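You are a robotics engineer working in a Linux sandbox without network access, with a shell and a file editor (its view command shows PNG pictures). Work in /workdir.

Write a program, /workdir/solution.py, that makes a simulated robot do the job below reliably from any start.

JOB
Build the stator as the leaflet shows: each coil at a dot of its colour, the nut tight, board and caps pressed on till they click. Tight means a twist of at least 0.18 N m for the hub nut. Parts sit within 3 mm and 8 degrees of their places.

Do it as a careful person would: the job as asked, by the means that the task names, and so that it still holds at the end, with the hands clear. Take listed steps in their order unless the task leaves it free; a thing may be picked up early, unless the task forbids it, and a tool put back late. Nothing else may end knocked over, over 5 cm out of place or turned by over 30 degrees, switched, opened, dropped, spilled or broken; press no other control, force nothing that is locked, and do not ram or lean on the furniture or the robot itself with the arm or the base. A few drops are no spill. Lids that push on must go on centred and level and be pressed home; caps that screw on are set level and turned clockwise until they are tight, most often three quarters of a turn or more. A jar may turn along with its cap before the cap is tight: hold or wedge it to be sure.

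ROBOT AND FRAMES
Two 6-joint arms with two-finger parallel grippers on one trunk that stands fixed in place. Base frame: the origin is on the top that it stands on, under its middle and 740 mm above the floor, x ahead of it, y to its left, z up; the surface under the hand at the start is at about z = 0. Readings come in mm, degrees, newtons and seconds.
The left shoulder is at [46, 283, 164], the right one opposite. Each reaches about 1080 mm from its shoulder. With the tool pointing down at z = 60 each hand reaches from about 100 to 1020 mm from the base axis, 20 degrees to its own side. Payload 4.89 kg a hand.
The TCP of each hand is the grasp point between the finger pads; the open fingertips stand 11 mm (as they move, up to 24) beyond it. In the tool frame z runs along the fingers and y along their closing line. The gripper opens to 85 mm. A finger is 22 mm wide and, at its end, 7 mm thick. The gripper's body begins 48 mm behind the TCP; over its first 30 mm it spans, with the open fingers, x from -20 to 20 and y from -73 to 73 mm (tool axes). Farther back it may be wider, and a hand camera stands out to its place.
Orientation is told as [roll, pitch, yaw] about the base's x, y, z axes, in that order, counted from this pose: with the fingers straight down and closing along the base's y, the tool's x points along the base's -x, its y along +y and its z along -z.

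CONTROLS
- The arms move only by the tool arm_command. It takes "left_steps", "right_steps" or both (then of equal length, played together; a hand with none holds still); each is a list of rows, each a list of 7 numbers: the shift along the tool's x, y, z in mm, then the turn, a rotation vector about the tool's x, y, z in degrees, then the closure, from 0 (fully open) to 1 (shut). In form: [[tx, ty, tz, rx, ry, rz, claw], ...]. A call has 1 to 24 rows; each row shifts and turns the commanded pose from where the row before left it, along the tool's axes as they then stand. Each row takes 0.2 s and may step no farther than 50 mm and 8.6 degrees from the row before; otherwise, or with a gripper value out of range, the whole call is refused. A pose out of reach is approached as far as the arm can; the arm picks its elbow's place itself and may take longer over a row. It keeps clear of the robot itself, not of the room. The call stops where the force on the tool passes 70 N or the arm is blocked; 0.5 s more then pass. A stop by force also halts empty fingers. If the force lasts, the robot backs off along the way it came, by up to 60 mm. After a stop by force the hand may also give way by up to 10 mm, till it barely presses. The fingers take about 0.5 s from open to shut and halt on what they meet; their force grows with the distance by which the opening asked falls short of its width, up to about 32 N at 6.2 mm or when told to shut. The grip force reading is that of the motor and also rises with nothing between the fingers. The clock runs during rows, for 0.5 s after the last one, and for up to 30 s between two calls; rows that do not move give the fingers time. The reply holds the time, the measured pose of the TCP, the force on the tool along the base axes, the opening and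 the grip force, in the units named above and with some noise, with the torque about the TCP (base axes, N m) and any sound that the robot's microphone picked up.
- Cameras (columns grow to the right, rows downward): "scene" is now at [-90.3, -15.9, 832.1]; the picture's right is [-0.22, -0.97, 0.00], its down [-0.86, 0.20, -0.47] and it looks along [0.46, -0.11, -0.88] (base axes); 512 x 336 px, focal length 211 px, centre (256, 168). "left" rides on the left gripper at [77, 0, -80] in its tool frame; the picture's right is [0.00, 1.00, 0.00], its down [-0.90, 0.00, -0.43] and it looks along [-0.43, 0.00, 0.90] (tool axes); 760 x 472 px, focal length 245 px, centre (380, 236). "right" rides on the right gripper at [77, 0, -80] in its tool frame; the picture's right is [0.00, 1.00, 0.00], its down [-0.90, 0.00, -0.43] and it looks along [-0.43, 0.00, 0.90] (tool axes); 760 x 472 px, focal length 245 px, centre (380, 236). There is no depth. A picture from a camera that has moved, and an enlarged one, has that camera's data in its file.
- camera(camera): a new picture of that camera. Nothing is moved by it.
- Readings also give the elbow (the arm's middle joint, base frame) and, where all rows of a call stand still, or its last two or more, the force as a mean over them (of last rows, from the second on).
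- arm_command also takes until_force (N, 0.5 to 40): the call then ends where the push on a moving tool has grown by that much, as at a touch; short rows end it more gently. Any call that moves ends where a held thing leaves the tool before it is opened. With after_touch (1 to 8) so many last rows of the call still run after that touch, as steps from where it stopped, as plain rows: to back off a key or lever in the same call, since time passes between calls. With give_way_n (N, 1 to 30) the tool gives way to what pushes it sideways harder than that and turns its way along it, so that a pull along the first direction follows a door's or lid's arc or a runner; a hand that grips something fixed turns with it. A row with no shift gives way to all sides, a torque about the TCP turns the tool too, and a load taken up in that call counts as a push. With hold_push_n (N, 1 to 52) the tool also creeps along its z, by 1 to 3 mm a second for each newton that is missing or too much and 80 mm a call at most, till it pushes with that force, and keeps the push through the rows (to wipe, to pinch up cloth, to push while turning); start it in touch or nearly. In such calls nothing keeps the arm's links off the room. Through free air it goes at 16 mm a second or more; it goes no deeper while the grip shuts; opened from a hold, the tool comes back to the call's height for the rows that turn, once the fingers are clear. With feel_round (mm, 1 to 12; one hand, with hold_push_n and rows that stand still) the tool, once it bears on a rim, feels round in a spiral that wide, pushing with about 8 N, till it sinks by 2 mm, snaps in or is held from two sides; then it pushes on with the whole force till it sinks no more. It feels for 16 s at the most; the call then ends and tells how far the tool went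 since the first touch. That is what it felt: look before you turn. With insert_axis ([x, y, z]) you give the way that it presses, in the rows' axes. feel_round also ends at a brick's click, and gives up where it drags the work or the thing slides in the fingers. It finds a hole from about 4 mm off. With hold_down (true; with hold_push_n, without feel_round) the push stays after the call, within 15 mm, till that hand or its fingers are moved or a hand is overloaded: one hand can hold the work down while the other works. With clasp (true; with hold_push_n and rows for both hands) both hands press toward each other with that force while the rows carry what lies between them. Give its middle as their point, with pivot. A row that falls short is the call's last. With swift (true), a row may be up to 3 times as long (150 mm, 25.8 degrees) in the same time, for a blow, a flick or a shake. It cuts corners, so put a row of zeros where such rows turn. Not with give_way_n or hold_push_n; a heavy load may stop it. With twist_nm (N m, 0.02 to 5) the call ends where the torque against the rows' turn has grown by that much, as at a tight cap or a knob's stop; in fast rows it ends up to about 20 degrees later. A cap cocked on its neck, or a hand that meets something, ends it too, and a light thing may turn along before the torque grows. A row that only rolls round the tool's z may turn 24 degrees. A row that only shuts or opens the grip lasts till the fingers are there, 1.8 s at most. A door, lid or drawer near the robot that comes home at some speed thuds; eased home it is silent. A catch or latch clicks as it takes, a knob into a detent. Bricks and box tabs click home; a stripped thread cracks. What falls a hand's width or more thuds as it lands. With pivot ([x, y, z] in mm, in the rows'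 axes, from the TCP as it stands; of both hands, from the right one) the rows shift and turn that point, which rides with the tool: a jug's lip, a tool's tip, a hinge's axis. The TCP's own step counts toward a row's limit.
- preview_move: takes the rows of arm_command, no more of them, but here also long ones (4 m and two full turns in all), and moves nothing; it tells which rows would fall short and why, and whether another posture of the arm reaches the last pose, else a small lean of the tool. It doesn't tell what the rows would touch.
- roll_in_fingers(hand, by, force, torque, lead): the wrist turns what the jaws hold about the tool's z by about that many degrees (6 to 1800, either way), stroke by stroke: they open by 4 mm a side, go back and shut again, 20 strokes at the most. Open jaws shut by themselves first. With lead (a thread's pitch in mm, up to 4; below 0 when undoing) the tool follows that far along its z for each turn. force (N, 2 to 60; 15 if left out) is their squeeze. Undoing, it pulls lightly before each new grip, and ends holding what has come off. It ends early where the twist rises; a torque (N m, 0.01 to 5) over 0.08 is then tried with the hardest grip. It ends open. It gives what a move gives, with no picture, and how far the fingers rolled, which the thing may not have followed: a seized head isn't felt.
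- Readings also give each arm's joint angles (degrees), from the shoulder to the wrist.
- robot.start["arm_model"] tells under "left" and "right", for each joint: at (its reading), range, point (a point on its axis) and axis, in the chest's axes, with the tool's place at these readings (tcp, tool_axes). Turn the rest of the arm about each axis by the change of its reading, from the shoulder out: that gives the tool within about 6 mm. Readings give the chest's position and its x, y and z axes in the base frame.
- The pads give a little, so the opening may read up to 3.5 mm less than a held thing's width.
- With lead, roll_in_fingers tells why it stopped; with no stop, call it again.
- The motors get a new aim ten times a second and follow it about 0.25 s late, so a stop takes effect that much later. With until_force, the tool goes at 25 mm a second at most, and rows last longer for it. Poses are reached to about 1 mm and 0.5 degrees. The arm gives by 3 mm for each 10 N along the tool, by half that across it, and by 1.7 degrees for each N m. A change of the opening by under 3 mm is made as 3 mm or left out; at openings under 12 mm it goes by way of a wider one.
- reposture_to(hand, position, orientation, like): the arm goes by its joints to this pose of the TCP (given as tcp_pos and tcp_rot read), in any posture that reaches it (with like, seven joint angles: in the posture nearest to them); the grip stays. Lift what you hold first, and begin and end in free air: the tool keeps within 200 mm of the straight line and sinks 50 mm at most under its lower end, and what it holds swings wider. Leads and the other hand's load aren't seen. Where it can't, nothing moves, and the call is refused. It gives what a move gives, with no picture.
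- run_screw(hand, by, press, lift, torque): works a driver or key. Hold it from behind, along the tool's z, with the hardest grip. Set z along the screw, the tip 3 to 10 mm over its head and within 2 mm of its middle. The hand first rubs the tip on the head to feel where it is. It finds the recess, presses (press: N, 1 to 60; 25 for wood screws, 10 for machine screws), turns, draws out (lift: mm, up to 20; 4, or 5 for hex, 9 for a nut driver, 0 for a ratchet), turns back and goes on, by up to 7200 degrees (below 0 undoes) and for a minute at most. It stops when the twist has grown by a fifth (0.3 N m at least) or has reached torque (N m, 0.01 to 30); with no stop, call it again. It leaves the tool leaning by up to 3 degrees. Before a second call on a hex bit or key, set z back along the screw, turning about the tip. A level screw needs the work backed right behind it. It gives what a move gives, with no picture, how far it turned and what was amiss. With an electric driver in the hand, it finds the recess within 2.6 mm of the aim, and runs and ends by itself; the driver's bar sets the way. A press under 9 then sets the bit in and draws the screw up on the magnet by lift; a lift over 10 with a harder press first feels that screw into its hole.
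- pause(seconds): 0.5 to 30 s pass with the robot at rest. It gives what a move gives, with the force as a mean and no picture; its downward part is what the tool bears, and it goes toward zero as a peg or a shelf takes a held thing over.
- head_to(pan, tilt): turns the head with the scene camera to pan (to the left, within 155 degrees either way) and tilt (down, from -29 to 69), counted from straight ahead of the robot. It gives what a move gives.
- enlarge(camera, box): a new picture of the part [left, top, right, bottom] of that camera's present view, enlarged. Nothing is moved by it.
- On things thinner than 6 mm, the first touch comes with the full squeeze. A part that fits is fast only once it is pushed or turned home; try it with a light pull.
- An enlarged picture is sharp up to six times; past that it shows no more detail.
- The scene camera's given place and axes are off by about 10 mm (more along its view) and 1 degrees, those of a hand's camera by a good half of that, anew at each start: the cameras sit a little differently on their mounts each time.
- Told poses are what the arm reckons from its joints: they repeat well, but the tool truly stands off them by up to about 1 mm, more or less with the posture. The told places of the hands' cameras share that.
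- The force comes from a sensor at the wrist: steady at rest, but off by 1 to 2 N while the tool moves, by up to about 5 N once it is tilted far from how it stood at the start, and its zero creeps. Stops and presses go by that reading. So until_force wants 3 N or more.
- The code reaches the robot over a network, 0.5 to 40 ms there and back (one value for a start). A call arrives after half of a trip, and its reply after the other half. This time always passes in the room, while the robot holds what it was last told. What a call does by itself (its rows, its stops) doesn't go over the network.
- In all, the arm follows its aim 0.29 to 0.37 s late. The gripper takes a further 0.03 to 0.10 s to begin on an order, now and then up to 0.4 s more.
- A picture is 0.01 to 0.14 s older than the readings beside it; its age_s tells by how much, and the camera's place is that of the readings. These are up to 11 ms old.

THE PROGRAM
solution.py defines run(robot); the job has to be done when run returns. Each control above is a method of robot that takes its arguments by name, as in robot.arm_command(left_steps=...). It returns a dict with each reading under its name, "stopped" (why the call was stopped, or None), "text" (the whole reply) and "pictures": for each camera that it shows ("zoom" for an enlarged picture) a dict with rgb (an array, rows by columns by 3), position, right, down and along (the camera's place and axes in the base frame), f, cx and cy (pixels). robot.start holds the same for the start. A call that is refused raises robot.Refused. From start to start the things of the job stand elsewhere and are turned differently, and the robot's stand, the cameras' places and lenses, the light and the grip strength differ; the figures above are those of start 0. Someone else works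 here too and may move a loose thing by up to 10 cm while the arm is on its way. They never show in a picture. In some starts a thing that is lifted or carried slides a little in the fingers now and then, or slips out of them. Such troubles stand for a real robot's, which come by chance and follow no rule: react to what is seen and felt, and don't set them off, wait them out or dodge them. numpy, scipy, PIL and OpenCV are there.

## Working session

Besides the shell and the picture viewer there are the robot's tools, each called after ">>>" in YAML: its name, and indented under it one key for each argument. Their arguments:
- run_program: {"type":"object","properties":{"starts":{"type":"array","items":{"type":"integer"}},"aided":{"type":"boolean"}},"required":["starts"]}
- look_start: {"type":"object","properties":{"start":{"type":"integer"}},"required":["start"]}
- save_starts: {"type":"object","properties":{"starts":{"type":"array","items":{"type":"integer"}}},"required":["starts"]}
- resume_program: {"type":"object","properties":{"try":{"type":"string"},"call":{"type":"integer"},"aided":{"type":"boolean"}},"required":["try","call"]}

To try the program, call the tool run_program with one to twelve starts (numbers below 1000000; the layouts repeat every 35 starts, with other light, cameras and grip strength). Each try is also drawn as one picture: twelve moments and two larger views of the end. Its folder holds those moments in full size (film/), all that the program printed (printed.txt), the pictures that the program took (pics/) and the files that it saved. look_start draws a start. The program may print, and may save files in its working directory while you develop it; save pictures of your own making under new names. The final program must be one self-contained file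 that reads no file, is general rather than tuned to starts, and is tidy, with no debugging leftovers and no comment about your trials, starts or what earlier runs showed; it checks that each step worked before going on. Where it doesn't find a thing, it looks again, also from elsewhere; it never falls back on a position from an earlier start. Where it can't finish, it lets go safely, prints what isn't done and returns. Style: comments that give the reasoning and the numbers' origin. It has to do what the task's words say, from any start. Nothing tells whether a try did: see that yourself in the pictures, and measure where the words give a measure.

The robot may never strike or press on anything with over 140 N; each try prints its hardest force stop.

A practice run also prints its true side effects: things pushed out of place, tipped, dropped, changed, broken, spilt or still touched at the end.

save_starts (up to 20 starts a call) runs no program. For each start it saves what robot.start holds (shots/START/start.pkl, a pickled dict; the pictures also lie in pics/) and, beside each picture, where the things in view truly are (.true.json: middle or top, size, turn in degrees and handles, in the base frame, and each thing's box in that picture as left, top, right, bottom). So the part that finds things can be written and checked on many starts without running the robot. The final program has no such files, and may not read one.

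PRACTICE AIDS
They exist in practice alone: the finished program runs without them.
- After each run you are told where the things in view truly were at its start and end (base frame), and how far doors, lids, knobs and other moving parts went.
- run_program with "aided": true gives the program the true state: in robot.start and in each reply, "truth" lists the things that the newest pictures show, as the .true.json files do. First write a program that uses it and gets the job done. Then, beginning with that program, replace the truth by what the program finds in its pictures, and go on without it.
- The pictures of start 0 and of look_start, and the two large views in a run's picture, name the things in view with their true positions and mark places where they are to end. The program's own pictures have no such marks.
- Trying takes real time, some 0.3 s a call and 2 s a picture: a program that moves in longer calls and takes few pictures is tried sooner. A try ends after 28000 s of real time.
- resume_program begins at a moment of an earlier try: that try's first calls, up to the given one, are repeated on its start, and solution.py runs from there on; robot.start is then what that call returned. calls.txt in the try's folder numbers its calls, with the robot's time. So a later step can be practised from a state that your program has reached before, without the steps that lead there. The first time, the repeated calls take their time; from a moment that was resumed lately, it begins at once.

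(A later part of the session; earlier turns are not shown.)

View /workdir/v/all0.png

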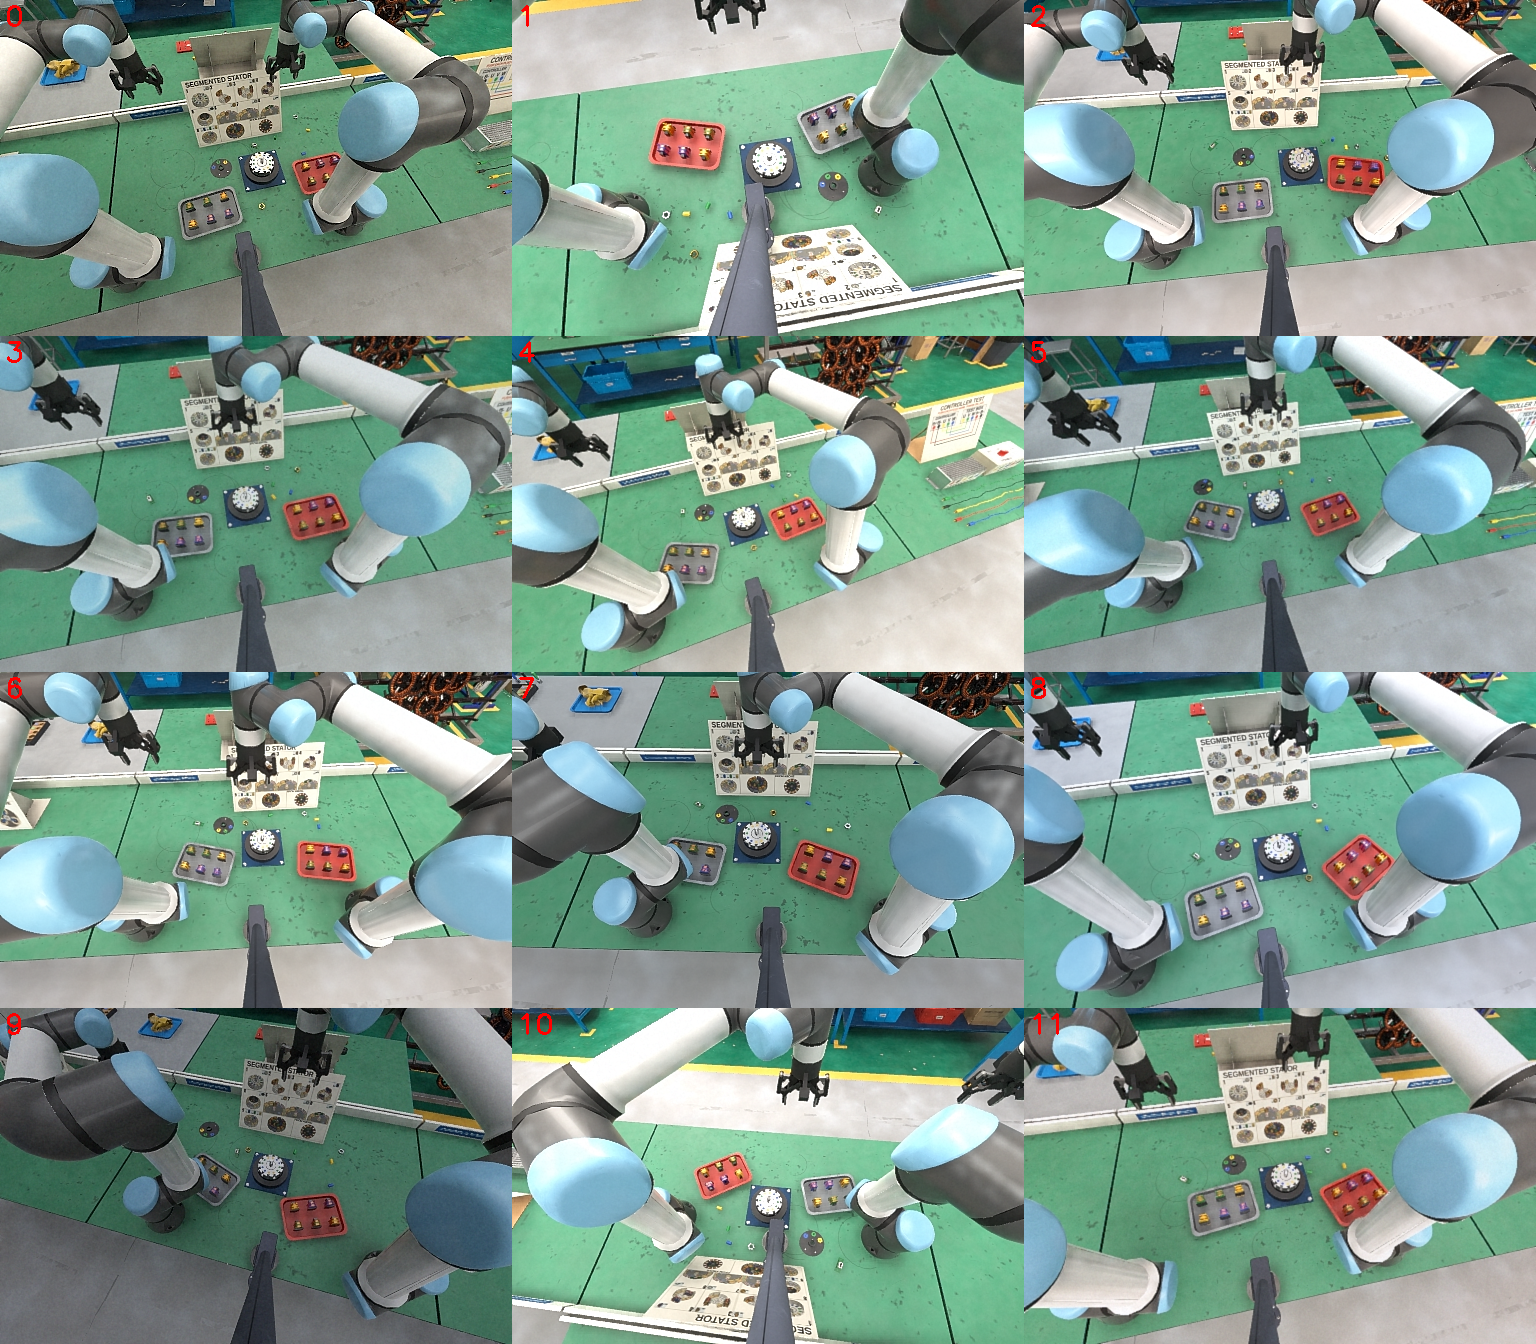

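View /workdir/v/all1.png

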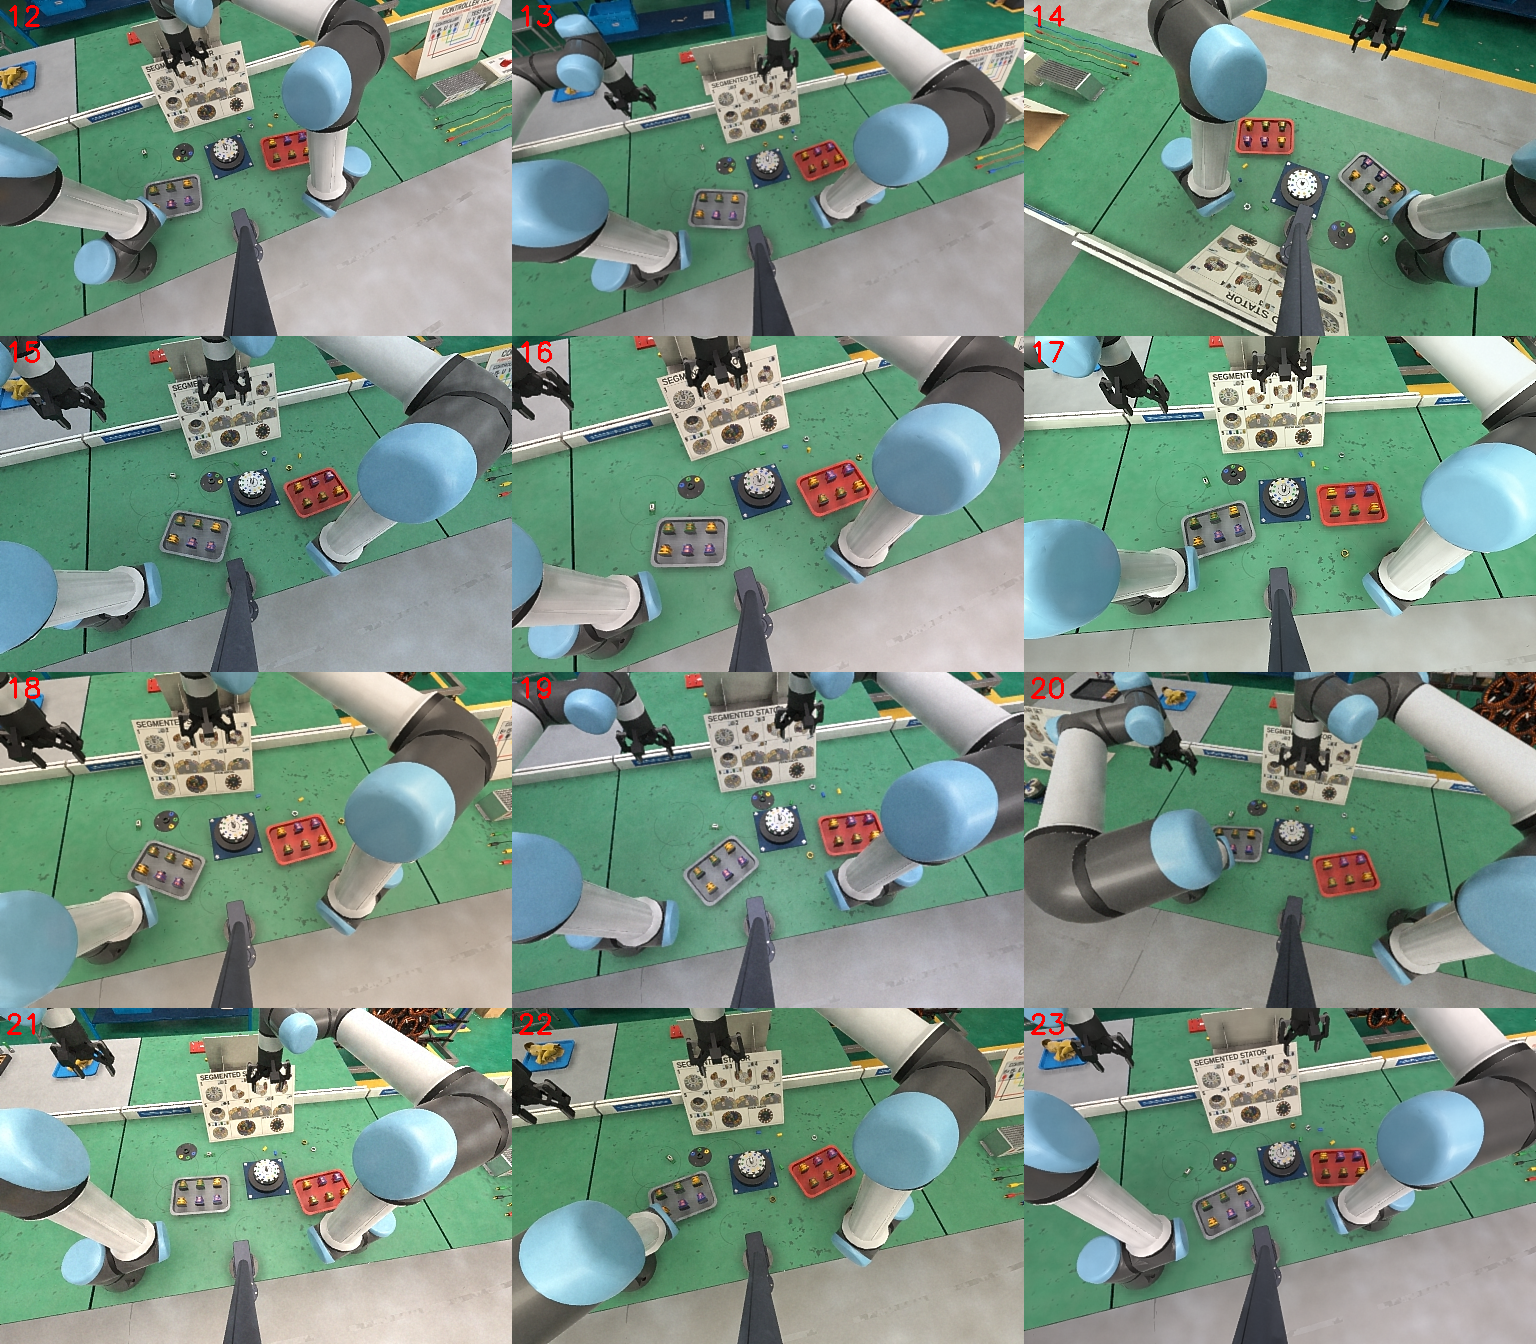

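View /workdir/v/all2.png

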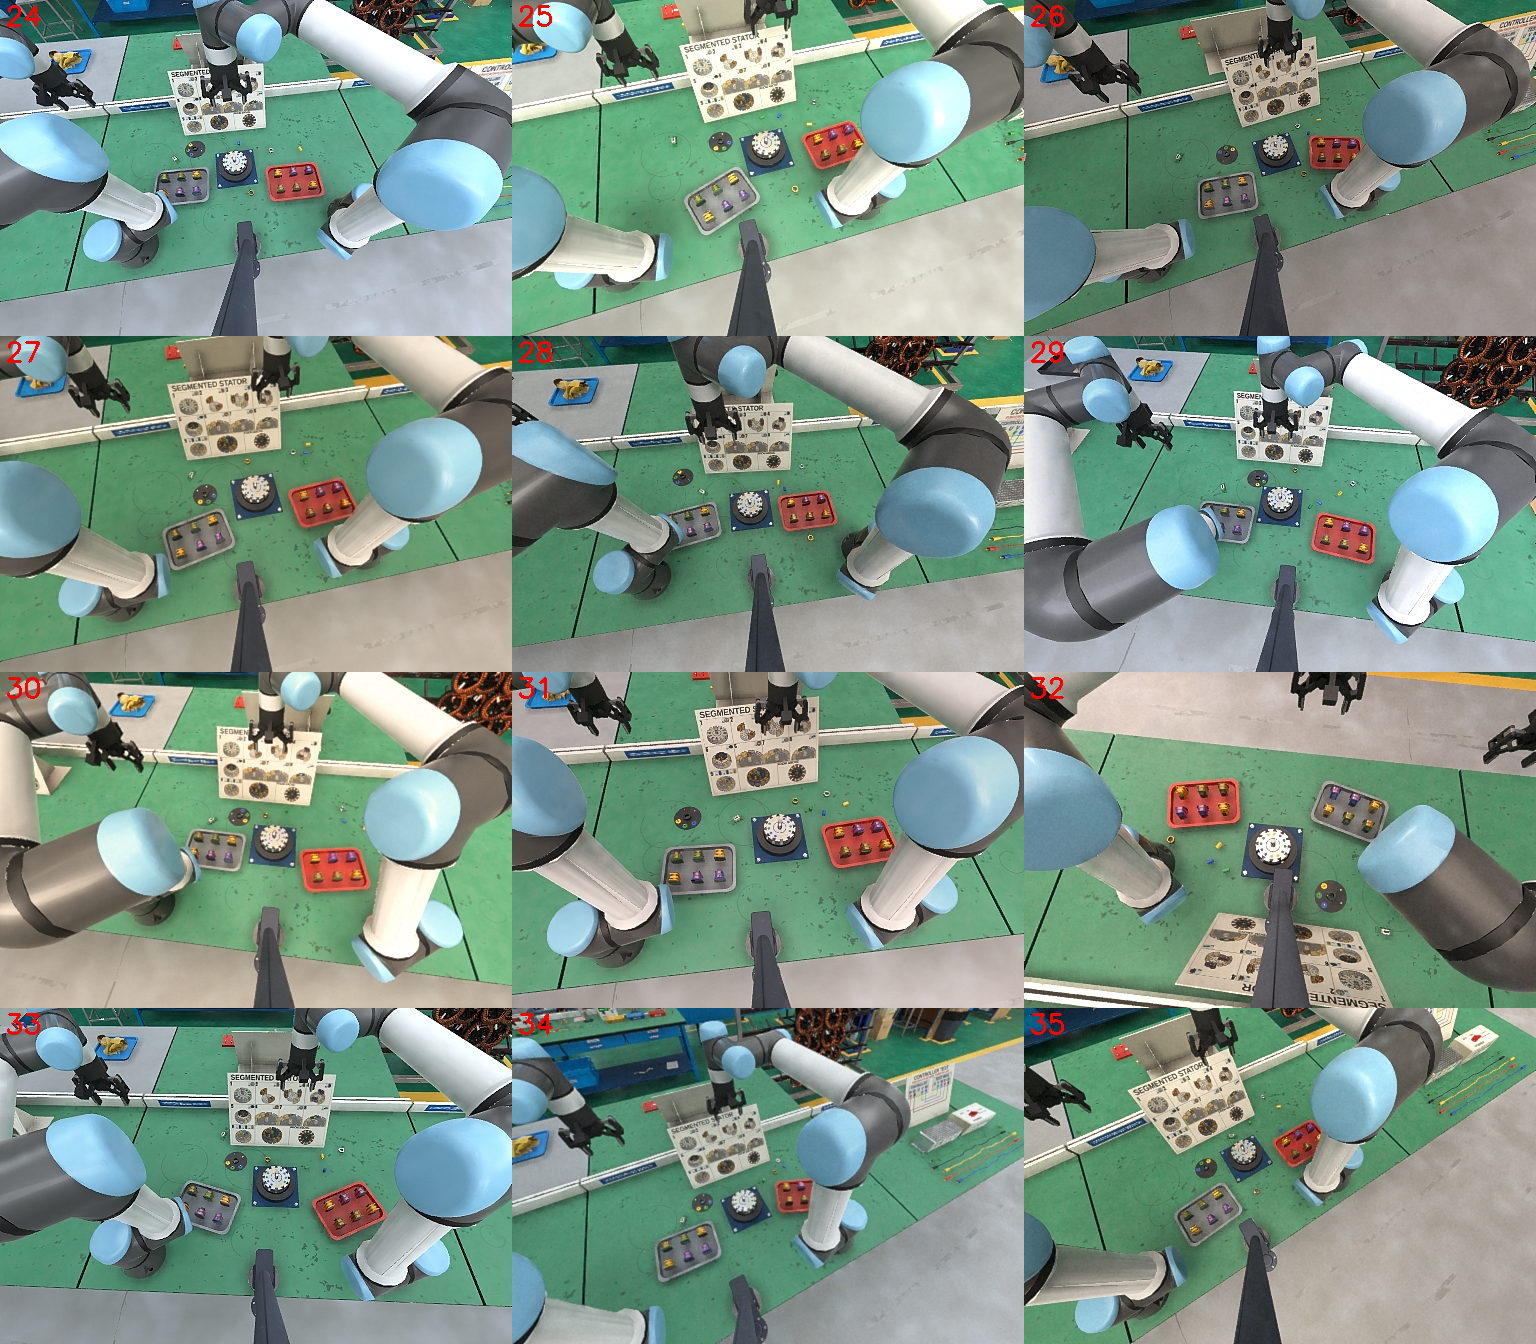

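```bash
cd /workdir; cat > tab.py <<'E'
import json,glob,pickle
for s in range(37):
    th={}
    for c in ('scene','left','right'):
        for t in json.load(open(f'shots/{s}/pics/000_{c}.true.json'))['things']:
            th[(t['name'],tuple(t['centre']))]=t
    d=pickle.load(open(f'shots/{s}/start.pkl','rb'))
    o=[]
    n=0
    for (nm,c),t in sorted(th.items()):
        if 'coil' in nm: n+=1; continue
        o.append(f"{nm.replace(' terminal cap','').replace('terminal ','').replace('hall ','').replace('hub ','').replace('brass ','')}({c[0]:.0f},{c[1]:.0f}{',T%d'%t['tilt'] if t['tilt'] else ''})")
    print(s,n,' '.join(o))
names={}
for f in glob.glob('shots/*/pics/*.true.json'):
    for t in json.load(open(f))['things']:
        names.setdefault(t['name'],set()).add((tuple(t['size']),t['tilt'],tuple(t['foot_top_z']),tuple(k for k in t if k not in('name','centre','size','yaw','tilt','foot_top_z','box'))))
for k,v in names.items(): print(k,v)
E
python3 tab.py; python3 -c "
import pickle
for s in range(0,37,3):
    d=pickle.load(open(f'/workdir/shots/{s}/start.pkl','rb'))
    print(s,d['left_tcp_pos'],d['right_tcp_pos'],d['pictures']['left']['f'],d['pictures']['right']['f'],d['pictures']['scene']['f'],d['pictures']['scene']['position'],d['pictures']['left']['position']-d['left_tcp_pos'],d['pictures']['left']['along'],d['arm_model']['left']['point'][0])
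"
```

```text
0 11 blue(390,-359,T90) green(508,-251) board(487,-138) plate(401,38) yellow(519,-428,T90)
1 12 spacer(-91,210) board(-53,-377) nut(41,289) plate(47,-255)
2 12 spacer(351,-537) board(495,252) plate(422,109) yellow(424,-367,T90)
3 12 spacer(490,-305) board(459,371) plate(446,163) yellow(366,-165,T90)
4 12 green(416,-266,T90) board(513,240) plate(478,139) yellow(421,-336,T90)
5 12 spacer(481,-128) board(500,57) plate(527,267) yellow(529,-193,T90)
6 12 spacer(486,31) board(498,262) plate(483,138) yellow(488,-314,T90)
7 12 spacer(490,-1) board(530,327) plate(483,198) yellow(409,-232,T90)
8 12 green(430,-191,T90) board(401,219) plate(416,99) yellow(477,-282,T90)
9 11 spacer(442,186) green(486,-28,T90) board(420,232) plate(516,409) yellow(479,-197,T90)
10 12 board(-53,-253) segment tray(232,-223) stator hub(150,40) plate(16,-147)
11 12 spacer(563,-417) board(443,243) plate(480,45) yellow(388,-398,T90)
12 11 spacer(472,-334) green(461,-137,T90) board(514,320) plate(449,150) yellow(430,-284,T90)
13 12 spacer(485,-171) board(566,150) plate(424,54) yellow(504,-263,T90)
14 12 board(84,-300) plate(44,-154)
15 12 spacer(413,-324) board(518,166) plate(445,12) yellow(462,-392,T90)
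16 12 spacer(358,-546) board(410,242) plate(449,95) yellow(453,-375)
17 12 spacer(126,-228) board(454,255) plate(480,149) yellow(501,-171,T90)
18 12 spacer(329,-472) board(473,328) plate(469,221) yellow(464,-341,T90)
19 12 green(457,-214,T90) board(401,109) plate(498,-100) yellow(474,-427,T90)
20 12 spacer(514,61) board(422,361) plate(487,253) yellow(443,-205,T90)
21 12 spacer(517,-360) board(508,101) plate(542,206) yellow(505,-161,T90)
22 12 spacer(207,-95) board(475,296) plate(462,170) yellow(506,-189,T90)
23 12 spacer(520,-233) board(391,250) plate(407,94) yellow(392,-379,T90)
24 12 spacer(216,-44) board(442,293) plate(488,199) yellow(407,-314,T90)
25 12 green(518,-168,T90) board(500,213) plate(447,29) yellow(428,-353,T90)
26 12 green(454,-194,T90) board(462,286) plate(414,75) yellow(465,-397,T90)
27 12 spacer(521,-88) board(503,158) plate(397,111) yellow(559,-373,T90)
28 12 green(455,80,T90) board(420,225) plate(517,321) yellow(426,-134,T90)
29 12 spacer(550,12) board(414,333) plate(485,184) yellow(443,-199,T90)
30 12 spacer(494,56) board(443,289) plate(481,172) yellow(476,-371,T90)
31 12 spacer(498,-172) board(440,54) plate(469,234) yellow(465,-359,T90)
32 12 spacer(151,377) board(-58,-320) plate(28,-154) yellow(150,218,T90)
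33 12 spacer(476,-8) board(609,199) plate(467,131) yellow(501,-245,T90)
34 10 blue(482,-418,T90) spacer(471,-358) green(447,-280) board(415,128) plate(470,29) yellow(470,-543,T90)
35 11 blue(390,-359,T90) green(508,-251) board(487,-138) plate(401,38) yellow(519,-428,T90)
36 11 spacer(-91,210) board(-53,-377) segment tray(265,-314) plate(47,-255)
yellow coil segment {((36.0, 36.0, 48.0), 0, (4.0, 52.0), ())}
green coil segment {((36.0, 36.0, 48.0), 0, (4.0, 52.0), ())}
blue coil segment {((36.0, 36.0, 48.0), 0, (4.0, 52.0), ())}
terminal plate {((100.0, 100.0, 14.0), 0, (0.0, 14.0), ())}
brass spacer {((23.0, 23.0, 12.0), 0, (0.0, 12.0), ())}
hall board {((20.0, 54.0, 15.0), 0, (0.0, 15.0), ())}
yellow terminal cap {((13.0, 13.0, 21.0), 0, (0.0, 21.0), ()), ((13.0, 13.0, 21.0), 90, (0.0, 13.0), ())}
green terminal cap {((13.0, 13.0, 21.0), 0, (0.0, 21.0), ()), ((13.0, 13.0, 21.0), 90, (0.0, 13.0), ())}
blue terminal cap {((13.0, 13.0, 21.0), 90, (0.0, 13.0), ())}
segment tray {((230.0, 160.0, 18.0), 0, (0.0, 18.0), ())}
stator hub {((104.0, 104.0, 99.0), 0, (13.0, 112.0), ())}
hub nut {((25.0, 22.0, 11.0), 0, (0.0, 11.0), ())}
0 [562.2, 232.8, 334.2] [578.7, -277.1, 299.5] 244.9 244.9 210.8 [-90.3 -15.9 832.1] [-76.1   0.6  79.3] [ 4.293e-01  3.000e-04 -9.032e-01] [60.0, 420.0, 0.0]
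3 [547.4, 433.8, 352.2] [472.9, -37.2, 302.2] 244.9 244.9 219.9 [-89.5 -11.2 831.9] [-75.8   0.4  79.2] [ 0.4308 -0.0019 -0.9024] [60.0, 420.0, 0.0]
6 [483.5, 346.0, 387.2] [389.0, -5.0, 366.1] 244.9 244.9 206.9 [-87.2  -3.1 833.3] [-76.1   0.3  79.3] [ 4.305e-01 -1.000e-04 -9.026e-01] [60.0, 420.0, 0.0]
9 [440.1, 631.6, 289.3] [474.2, 19.2, 395.1] 244.9 244.9 209.6 [-91.6  18.7 831.5] [-76.3   0.2  78.8] [ 4.306e-01 -1.000e-04 -9.026e-01] [60.0, 420.0, 0.0]
12 [538.9, 587.5, 357.2] [560.8, -18.8, 314.5] 244.9 244.9 201.9 [-99.1 -23.7 827. ] [-76.1   0.2  79.3] [ 4.320e-01  1.000e-04 -9.019e-01] [60.0, 420.0, 0.0]
15 [482.5, 286.0, 381.5] [464.1, -100.7, 357.3] 244.9 244.9 230.4 [-94.  -19.9 829.8] [-75.9   0.3  79.3] [ 0.4306  0.0012 -0.9026] [60.0, 420.0, 0.0]
18 [432.8, 357.1, 389.4] [474.7, -13.4, 354.9] 244.9 244.9 241.9 [-92.7 -13.8 829.6] [-76.1   0.2  79. ] [ 0.4321  0.0012 -0.9019] [60.0, 420.0, 0.0]
21 [599.2, 389.8, 385.9] [538.5, -158.7, 325.0] 244.9 244.9 213.3 [-87.5  -9.1 833.4] [-76.1   0.3  79.3] [ 4.306e-01  1.000e-04 -9.025e-01] [60.0, 420.0, 0.0]
24 [513.5, 522.9, 316.5] [388.3, -6.3, 377.1] 244.9 244.9 201.2 [-90.2 -11.2 831.3] [-75.9   0.2  79.3] [ 0.4297  0.001  -0.9029] [60.0, 420.0, 0.0]
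27 [569.0, 319.5, 318.9] [527.3, -190.7, 322.0] 244.9 244.9 233.9 [-91.4 -13.6 830.7] [-76.2   0.4  79.6] [ 4.299e-01  2.000e-04 -9.029e-01] [60.0, 420.0, 0.0]
30 [400.4, 494.2, 326.6] [558.2, 52.1, 306.6] 244.9 244.9 223.1 [-87.2   9.1 833.7] [-76.1   0.4  79.4] [ 0.431   0.0016 -0.9024] [60.0, 420.0, 0.0]
33 [484.8, 512.4, 311.4] [553.0, -94.4, 322.3] 244.9 244.9 230.9 [-86.9   2.8 833.5] [-76.    0.5  79.4] [ 4.300e-01  3.000e-04 -9.028e-01] [60.0, 420.0, 0.0]
36 [560.9, -0.5, 367.7] [448.7, -527.6, 289.3] 244.9 244.9 235.7 [-94.2   1.8 827.4] [-76.    0.4  79.3] [ 0.4297  0.0012 -0.903 ] [60.0, 420.0, 0.0]
```

```bash
cd /workdir; cat > base.py <<'E'
import numpy as np, cv2, pickle
from scipy.spatial.transform import Rotation as Rot
R0=np.diag([-1.,1.,-1.])
def rpy2R(r): return Rot.from_euler('xyz',r,degrees=True).as_matrix()@R0
def R2rpy(R): return Rot.from_matrix(R@R0.T).as_euler('xyz',degrees=True)
class Arm:
    def __init__(s,robot,side):
        s.robot=robot;s.side=side;s.claw=0.;s.upd(robot.start)
    def upd(s,r):
        s.r=r;s.p=np.array(r[s.side+'_tcp_pos'],float);s.R=rpy2R(r[s.side+'_tcp_rot'])
    def rows(s,p,R,step=45,ang=8,claw=None):
        p=np.array(p,float)
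        if claw is not None: s.claw=claw
        rv=Rot.from_matrix(s.R.T@R).as_rotvec()
        n=int(max(1,np.ceil(np.linalg.norm(p-s.p)/step),np.ceil(np.degrees(np.linalg.norm(rv))/ang)))
        out=[];Rc=s.R.copy()
        for i in range(n):
            out.append([*(Rc.T@(p-s.p)/n),*np.degrees(rv/n),s.claw]);Rc=Rc@Rot.from_rotvec(rv/n).as_matrix()
        return [[float(x) for x in r] for r in out]
    def go(s,p,R=None,step=45,ang=8,claw=None,**kw):
        rows=s.rows(p,s.R if R is None else R,step,ang,claw)
        for i in range(0,len(rows),24):
            r=s.robot.arm_command(**{s.side+'_steps':rows[i:i+24]},**kw);s.upd(r)
            if r['stopped']: print('stopped',r['stopped']);break
        return r
def down(yaw,pitch=0): return Rot.from_euler('z',yaw,degrees=True).as_matrix()@Rot.from_euler('y',pitch,degrees=True).as_matrix()@R0
E
cat base.py > solution.py; cat >> solution.py <<'E'
def run(robot):
    R=Arm(robot,'right')
    r=R.go([450,-200,330],down(0)); print(r['text']); print(r.keys(), r['pictures'].keys())
    r=R.go([480,-100,260],down(0,-45)); print(r['text'])
    r=robot.camera(camera='right'); print(r['text'])
    for box in ([130,0,380,160],[380,0,630,160],[130,130,380,290],[380,130,630,290]):
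        r=robot.enlarge(camera='right',box=box); print(r['text'],{k:(v.shape if k=='rgb' else v) for k,v in r['pictures']['zoom'].items()})
    robot.enlarge(camera='scene',box=[180,70,290,150])
E
```

```text
(no output)
```

>>> run_program:
  starts: [0]
  aided: true

```text
start 0: the program ran to its end; ended at 4 s after 8 calls; force stops 0; side effects: none; picture: runs/004_start0/film.png
truly, at the start (base frame, mm): yellow coil segment middle [163.0, 179.0, 28.0], turned -178.0 degrees; yellow coil segment middle [308.0, -331.0, 28.0], turned -177.0 degrees; green coil segment middle [243.0, 116.0, 28.0], turned -175.0 degrees; green coil segment middle [236.0, -402.0, 28.0], turned 179.0 degrees; blue coil segment middle [175.0, 39.0, 28.0], turned -172.0 degrees; blue coil segment middle [311.0, -471.0, 28.0], turned -178.0 degrees; yellow coil segment middle [249.0, 46.0, 28.0], turned -176.0 degrees; green coil segment middle [237.0, 185.0, 28.0], turned -173.0 degrees; green coil segment middle [235.0, -332.0, 28.0], turned -179.0 degrees; blue coil segment middle [169.0, 109.0, 28.0], turned -177.0 degrees; blue coil segment middle [310.0, -400.0, 28.0], turned -176.0 degrees; terminal plate middle [401.0, 38.0, 7.0], turned 14.0 degrees; hall board middle [487.0, -138.0, 7.0], turned -28.0 degrees; yellow terminal cap middle [519.0, -428.0, 7.0], turned 63.0 degrees; green terminal cap middle [508.0, -251.0, 11.0], turned -66.0 degrees; blue terminal cap middle [390.0, -359.0, 7.0], turned 99.0 degrees
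truly, at the end (base frame, mm): yellow coil segment middle [163.0, 179.0, 28.0], turned -178.0 degrees; yellow coil segment middle [308.0, -331.0, 28.0], turned -177.0 degrees; green coil segment middle [243.0, 116.0, 28.0], turned -175.0 degrees; green coil segment middle [236.0, -402.0, 28.0], turned 179.0 degrees; blue coil segment middle [175.0, 39.0, 28.0], turned -172.0 degrees; blue coil segment middle [311.0, -471.0, 28.0], turned -178.0 degrees; yellow coil segment middle [249.0, 46.0, 28.0], turned -176.0 degrees; yellow coil segment middle [237.0, -472.0, 28.0], turned 178.0 degrees; green coil segment middle [237.0, 185.0, 28.0], turned -173.0 degrees; green coil segment middle [235.0, -332.0, 28.0], turned -179.0 degrees; blue coil segment middle [169.0, 109.0, 28.0], turned -177.0 degrees; blue coil segment middle [310.0, -400.0, 28.0], turned -176.0 degrees; terminal plate middle [401.0, 38.0, 7.0], turned 14.0 degrees; hall board middle [487.0, -138.0, 7.0], turned -28.0 degrees; yellow terminal cap middle [519.0, -428.0, 7.0], turned 63.0 degrees; green terminal cap middle [508.0, -251.0, 11.0], turned -66.0 degrees
], [0.0, 1.0, 0.0], [0.0, 0.0, 1.0]]
head pan, tilt: [-12.9, 61.9]
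dict_keys(['stopped', 'text', 'clock', 'left_tcp_pos', 'left_tcp_rot', 'left_contact_force', 'left_moment', 'left_gripper_width', 'left_grasp_force', 'left_joint angles', 'left_elbow', 'right_tcp_pos', 'right_tcp_rot', 'right_contact_force', 'right_moment', 'right_gripper_width', 'right_grasp_force', 'right_joint angles', 'right_elbow', "right joints allow a turn about the tool's z of", 'chest position', 'chest axes', 'head pan, tilt', 'truth', 'pictures']) dict_keys([])
clock: 3.5
left_tcp_pos: [562.1, 232.8, 334.2]
left_tcp_rot: [0.0, 0.0, 0.0]
left_contact_force: [0.1, 0.2, -0.1]
left_moment: [-0.02, 0.01, 0.0]
left_gripper_width: 85.2
left_grasp_force: 0.1
left_joint angles: [6.0, 3.6, 0.0, 88.1, 91.8, 90.0, 5.9]
left_elbow: [86.2, 410.1, 588.0]
right_tcp_pos: [480.0, -99.5, 260.5]
right_tcp_rot: [0.2, -44.6, -0.3]
right_contact_force: [-0.6, -1.1, 0.8]
right_moment: [0.16, 0.03, 0.07]
right_gripper_width: 85.2
right_grasp_force: 0.1
right_joint angles: [32.8, -2.4, 0.0, 126.5, 163.7, 112.4, 24.9]
right_elbow: [41.1, -424.1, 588.8]
right joints allow a turn about the tool's z of: [150.0, -200.0]
chest position: [0.0, 0.1, 163.8]
chest axes: [[1.0, 0.0, 0.0], [0.0, 1.0, 0.0], [0.0, 0.0, 1.0]]
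head pan, tilt: [-12.9, 61.9]
taken
2.95 times; it has an f, cx and cy of its own {'position': array([369.8, -99.3, 263.9]), 'right': array([0.0033, 1.    , 0.0033]), 'down': array([ 0.3417, -0.0042,  0.9398]), 'along': array([ 0.9398, -0.0019, -0.3417]), 'f': 722.5, 'cx': 748.8, 'cy': 696.2, 'age_s': 0.046, 'rgb': (472, 760, 3)}
2.95 times; it has an f, cx and cy of its own {'position': array([369.8, -99.3, 263.9]), 'right': array([0.0031, 1.    , 0.0033]), 'down': array([ 0.3414, -0.0041,  0.9399]), 'along': array([ 0.9399, -0.0018, -0.3414]), 'f': 722.5, 'cx': 11.3, 'cy': 696.2, 'age_s': 0.029, 'rgb': (472, 760, 3)}
2.95 times; it has an f, cx and cy of its own {'position': array([369.8, -99.3, 263.9]), 'right': array([0.003 , 1.    , 0.0033]), 'down': array([ 0.3413, -0.0041,  0.9399]), 'along': array([ 0.94  , -0.0017, -0.3413]), 'f': 722.5, 'cx': 748.8, 'cy': 312.7, 'age_s': 0.036, 'rgb': (472, 760, 3)}
2.95 times; it has an f, cx and cy of its own {'position': array([369.8, -99.3, 263.9]), 'right': array([0.0029, 1.    , 0.0033]), 'down': array([ 0.3412, -0.0041,  0.94  ]), 'along': array([ 0.94  , -0.0016, -0.3412]), 'f': 722.5, 'cx': 11.3, 'cy': 312.7, 'age_s': 0.032, 'rgb': (472, 760, 3)}
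```

```bash
cd /workdir; ls -R runs/004_start0; cat runs/004_start0/calls.txt
```

```text
runs/004_start0:
calls.txt
film
film.png
pics
printed.txt
solution.py

runs/004_start0/film:
00_0s.png
01_0s.png
02_0s.png
03_0s.png
04_0s.png
05_0s.png
06_4s.png
07_4s.png
08_4s.png
09_4s.png
10_4s.png
11_4s.png

runs/004_start0/pics:
000_left.json
000_left.png
000_right.json
000_right.png
000_scene.json
000_scene.png
003_right.json
003_right.png
004_zoom.json
004_zoom.png
005_zoom.json
005_zoom.png
006_zoom.json
006_zoom.png
007_zoom.json
007_zoom.png
008_zoom.json
008_zoom.png
1 1.6 s arm_command
2 3.5 s arm_command
3 3.5 s camera
4 3.5 s enlarge
5 3.6 s enlarge
6 3.6 s enlarge
7 3.7 s enlarge
8 3.7 s enlarge
```

View /workdir/runs/004_start0/film.png

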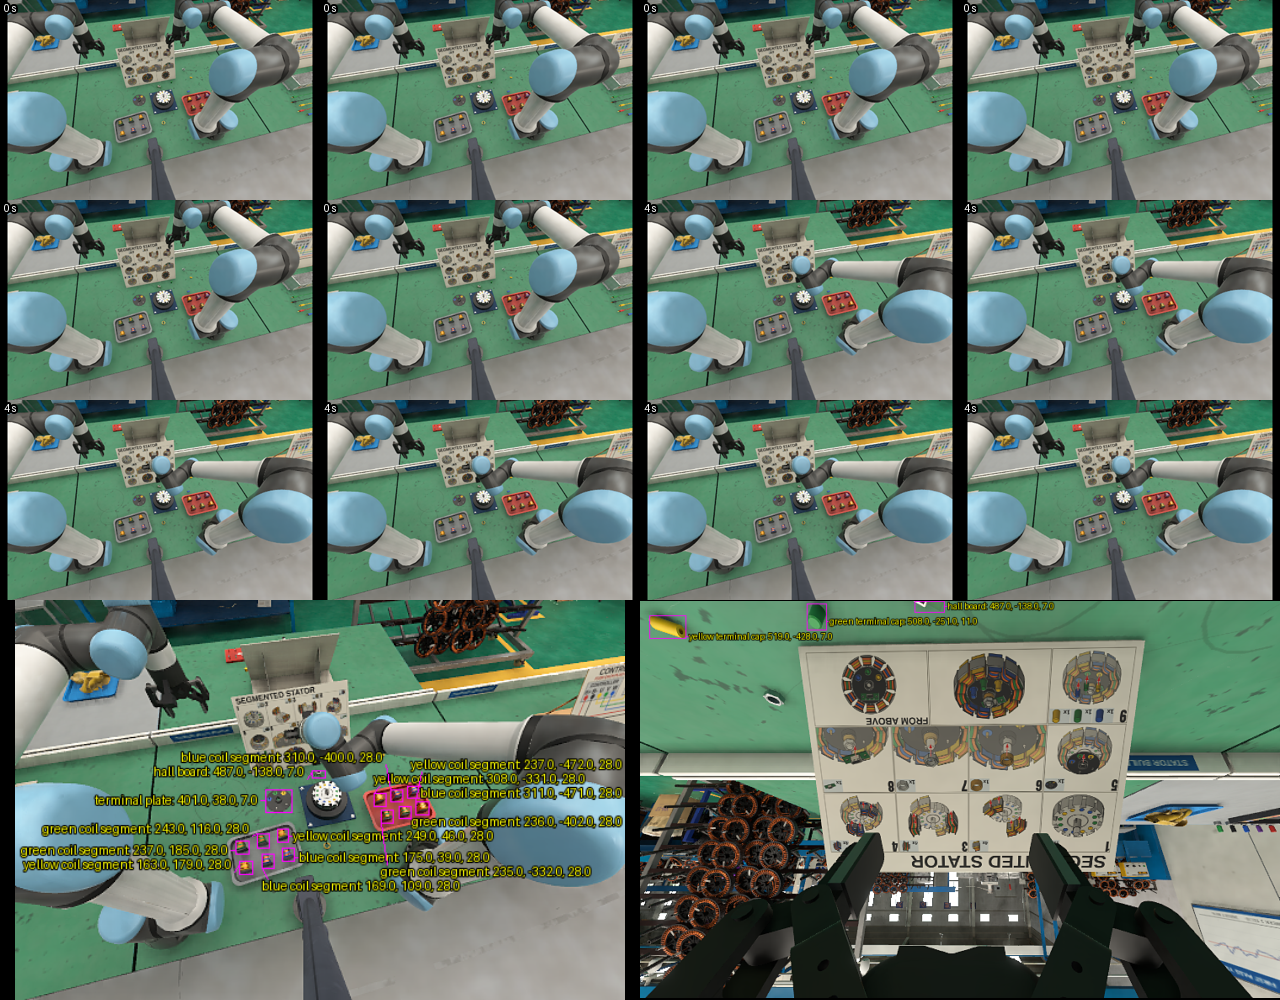

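```bash
cd /workdir; cat base.py > solution.py; cat >> solution.py <<'E'
def run(robot):
    R=Arm(robot,'right')
    r=R.go([450,-200,330],down(0))
    r=R.go([520,-100,300],down(0,-50))
    r=robot.camera(camera='right')
    for y in (0,80,160,240):
        for x in (190,310,430,520):
            r=robot.enlarge(camera='right',box=[x,y,x+152,y+94])
    r=R.go([450,-200,330],down(0))
    r=R.go([330,-110,220],down(0))
    r=robot.camera(camera='right'); print(r['truth'])
E
```

```text
(no output)
```

>>> run_program:
  starts: [0]
  aided: true

```text
start 0: the program ran to its end; ended at 8 s after 22 calls; force stops 0; side effects: none; picture: runs/005_start0/film.png
truly, at the start (base frame, mm): yellow coil segment middle [163.0, 179.0, 28.0], turned -178.0 degrees; yellow coil segment middle [308.0, -331.0, 28.0], turned -177.0 degrees; green coil segment middle [243.0, 116.0, 28.0], turned -175.0 degrees; green coil segment middle [236.0, -402.0, 28.0], turned 179.0 degrees; blue coil segment middle [175.0, 39.0, 28.0], turned -172.0 degrees; blue coil segment middle [311.0, -471.0, 28.0], turned -178.0 degrees; yellow coil segment middle [249.0, 46.0, 28.0], turned -176.0 degrees; green coil segment middle [237.0, 185.0, 28.0], turned -173.0 degrees; green coil segment middle [235.0, -332.0, 28.0], turned -179.0 degrees; blue coil segment middle [169.0, 109.0, 28.0], turned -177.0 degrees; blue coil segment middle [310.0, -400.0, 28.0], turned -176.0 degrees; terminal plate middle [401.0, 38.0, 7.0], turned 14.0 degrees; hall board middle [487.0, -138.0, 7.0], turned -28.0 degrees; yellow terminal cap middle [519.0, -428.0, 7.0], turned 63.0 degrees; green terminal cap middle [508.0, -251.0, 11.0], turned -66.0 degrees; blue terminal cap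 middle [390.0, -359.0, 7.0], turned 99.0 degrees
truly, at the end (base frame, mm): yellow coil segment middle [163.0, 179.0, 28.0], turned -178.0 degrees; yellow coil segment middle [308.0, -331.0, 28.0], turned -177.0 degrees; green coil segment middle [243.0, 116.0, 28.0], turned -175.0 degrees; green coil segment middle [236.0, -402.0, 28.0], turned 179.0 degrees; blue coil segment middle [175.0, 39.0, 28.0], turned -172.0 degrees; blue coil segment middle [311.0, -471.0, 28.0], turned -178.0 degrees; yellow coil segment middle [249.0, 46.0, 28.0], turned -176.0 degrees; yellow coil segment middle [237.0, -472.0, 28.0], turned 178.0 degrees; green coil segment middle [237.0, 185.0, 28.0], turned -173.0 degrees; green coil segment middle [235.0, -332.0, 28.0], turned -179.0 degrees; blue coil segment middle [169.0, 109.0, 28.0], turned -177.0 degrees; blue coil segment middle [310.0, -400.0, 28.0], turned -176.0 degrees; terminal plate middle [401.0, 38.0, 7.0], turned 14.0 degrees; brass spacer middle [180.0, -100.0, 6.0], turned -165.0 degrees; hall board middle [487.0, -138.0, 7.0], turned -28.0 degrees; yellow terminal cap middle [519.0, -428.0, 7.0], turned 63.0 degrees
[{'name': 'yellow coil segment', 'centre': [163.0, 179.0, 28.0], 'size': [36.0, 36.0, 48.0], 'yaw': -178.0, 'tilt': 0, 'foot_top_z': [4.0, 52.0]}, {'name': 'yellow coil segment', 'centre': [308.0, -331.0, 28.0], 'size': [36.0, 36.0, 48.0], 'yaw': -177.0, 'tilt': 0, 'foot_top_z': [4.0, 52.0]}, {'name': 'green coil segment', 'centre': [243.0, 116.0, 28.0], 'size': [36.0, 36.0, 48.0], 'yaw': -175.0, 'tilt': 0, 'foot_top_z': [4.0, 52.0]}, {'name': 'green coil segment', 'centre': [236.0, -402.0, 28.0], 'size': [36.0, 36.0, 48.0], 'yaw': 179.0, 'tilt': 0, 'foot_top_z': [4.0, 52.0]}, {'name': 'blue coil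 segment', 'centre': [175.0, 39.0, 28.0], 'size': [36.0, 36.0, 48.0], 'yaw': -172.0, 'tilt': 0, 'foot_top_z': [4.0, 52.0]}, {'name': 'blue coil segment', 'centre': [311.0, -471.0, 28.0], 'size': [36.0, 36.0, 48.0], 'yaw': -178.0, 'tilt': 0, 'foot_top_z': [4.0, 52.0]}, {'name': 'yellow coil segment', 'centre': [249.0, 46.0, 28.0], 'size': [36.0, 36.0, 48.0], 'yaw': -176.0, 'tilt': 0, 'foot_top_z': [4.0, 52.0]}, {'name': 'yellow coil segment', 'centre': [237.0, -472.0, 28.0], 'size': [36.0, 36.0, 48.0], 'yaw': 178.0, 'tilt': 0, 'foot_top_z': [4.0, 52.0]}, {'name': 'green coil segment', 'centre': [237.0, 185.0, 28.0], 'size': [36.0, 36.0, 48.0], 'yaw': -173.0, 'tilt': 0, 'foot_top_z': [4.0, 52.0]}, {'name': 'green coil segment', 'centre': [235.0, -332.0, 28.0], 'size': [36.0, 36.0, 48.0], 'yaw': -179.0, 'tilt': 0, 'foot_top_z': [4.0, 52.0]}, {'name': 'blue coil segment', 'centre': [169.0, 109.0, 28.0], 'size': [36.0, 36.0, 48.0], 'yaw': -177.0, 'tilt': 0, 'foot_top_z': [4.0, 52.0]}, {'name': 'blue coil segment', 'centre': [310.0, -400.0, 28.0], 'size': [36.0, 36.0, 48.0], 'yaw': -176.0, 'tilt': 0, 'foot_top_z': [4.0, 52.0]}, {'name': 'terminal plate', 'centre': [401.0, 38.0, 7.0], 'size': [100.0, 100.0, 14.0], 'yaw': 14.0, 'tilt': 0, 'foot_top_z': [0.0, 14.0]}, {'name': 'brass spacer', 'centre': [180.0, -100.0, 6.0], 'size': [23.0, 23.0, 12.0], 'yaw': -165.0, 'tilt': 0, 'foot_top_z': [0.0, 12.0]}, {'name': 'hall board', 'centre': [487.0, -138.0, 7.0], 'size': [20.0, 54.0, 15.0], 'yaw': -28.0, 'tilt': 0, 'foot_top_z': [0.0, 15.0]}, {'name': 'yellow terminal cap', 'centre': [519.0, -428.0, 7.0], 'size': [13.0, 13.0, 21.0], 'yaw': 63.0, 'tilt': 90, 'foot_top_z': [0.0, 13.0]}]
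```

```bash
cd /workdir; ls runs/005_start0/pics | grep png; python3 -c "
import cv2,numpy as np,json
out=np.zeros((1700,2420,3),np.uint8)
k=4
for y in (0,80,160,240):
    for x in (190,310,430,520):
        im=cv2.imread(f'runs/005_start0/pics/{k:03d}_zoom.png');k+=1
        out[y*5:y*5+im.shape[0],(x-190)*5:(x-190)*5+im.shape[1]]=im
out=out[::-1,::-1]
cv2.imwrite('v/leaf.png',out)
cv2.imwrite('v/leaf_s.png',cv2.resize(out,None,fx=.6,fy=.6,interpolation=cv2.INTER_AREA))
"
```

```text
000_left.png
000_right.png
000_scene.png
003_right.png
004_zoom.png
005_zoom.png
006_zoom.png
007_zoom.png
008_zoom.png
009_zoom.png
010_zoom.png
011_zoom.png
012_zoom.png
013_zoom.png
014_zoom.png
015_zoom.png
016_zoom.png
017_zoom.png
018_zoom.png
019_zoom.png
023_right.png
```

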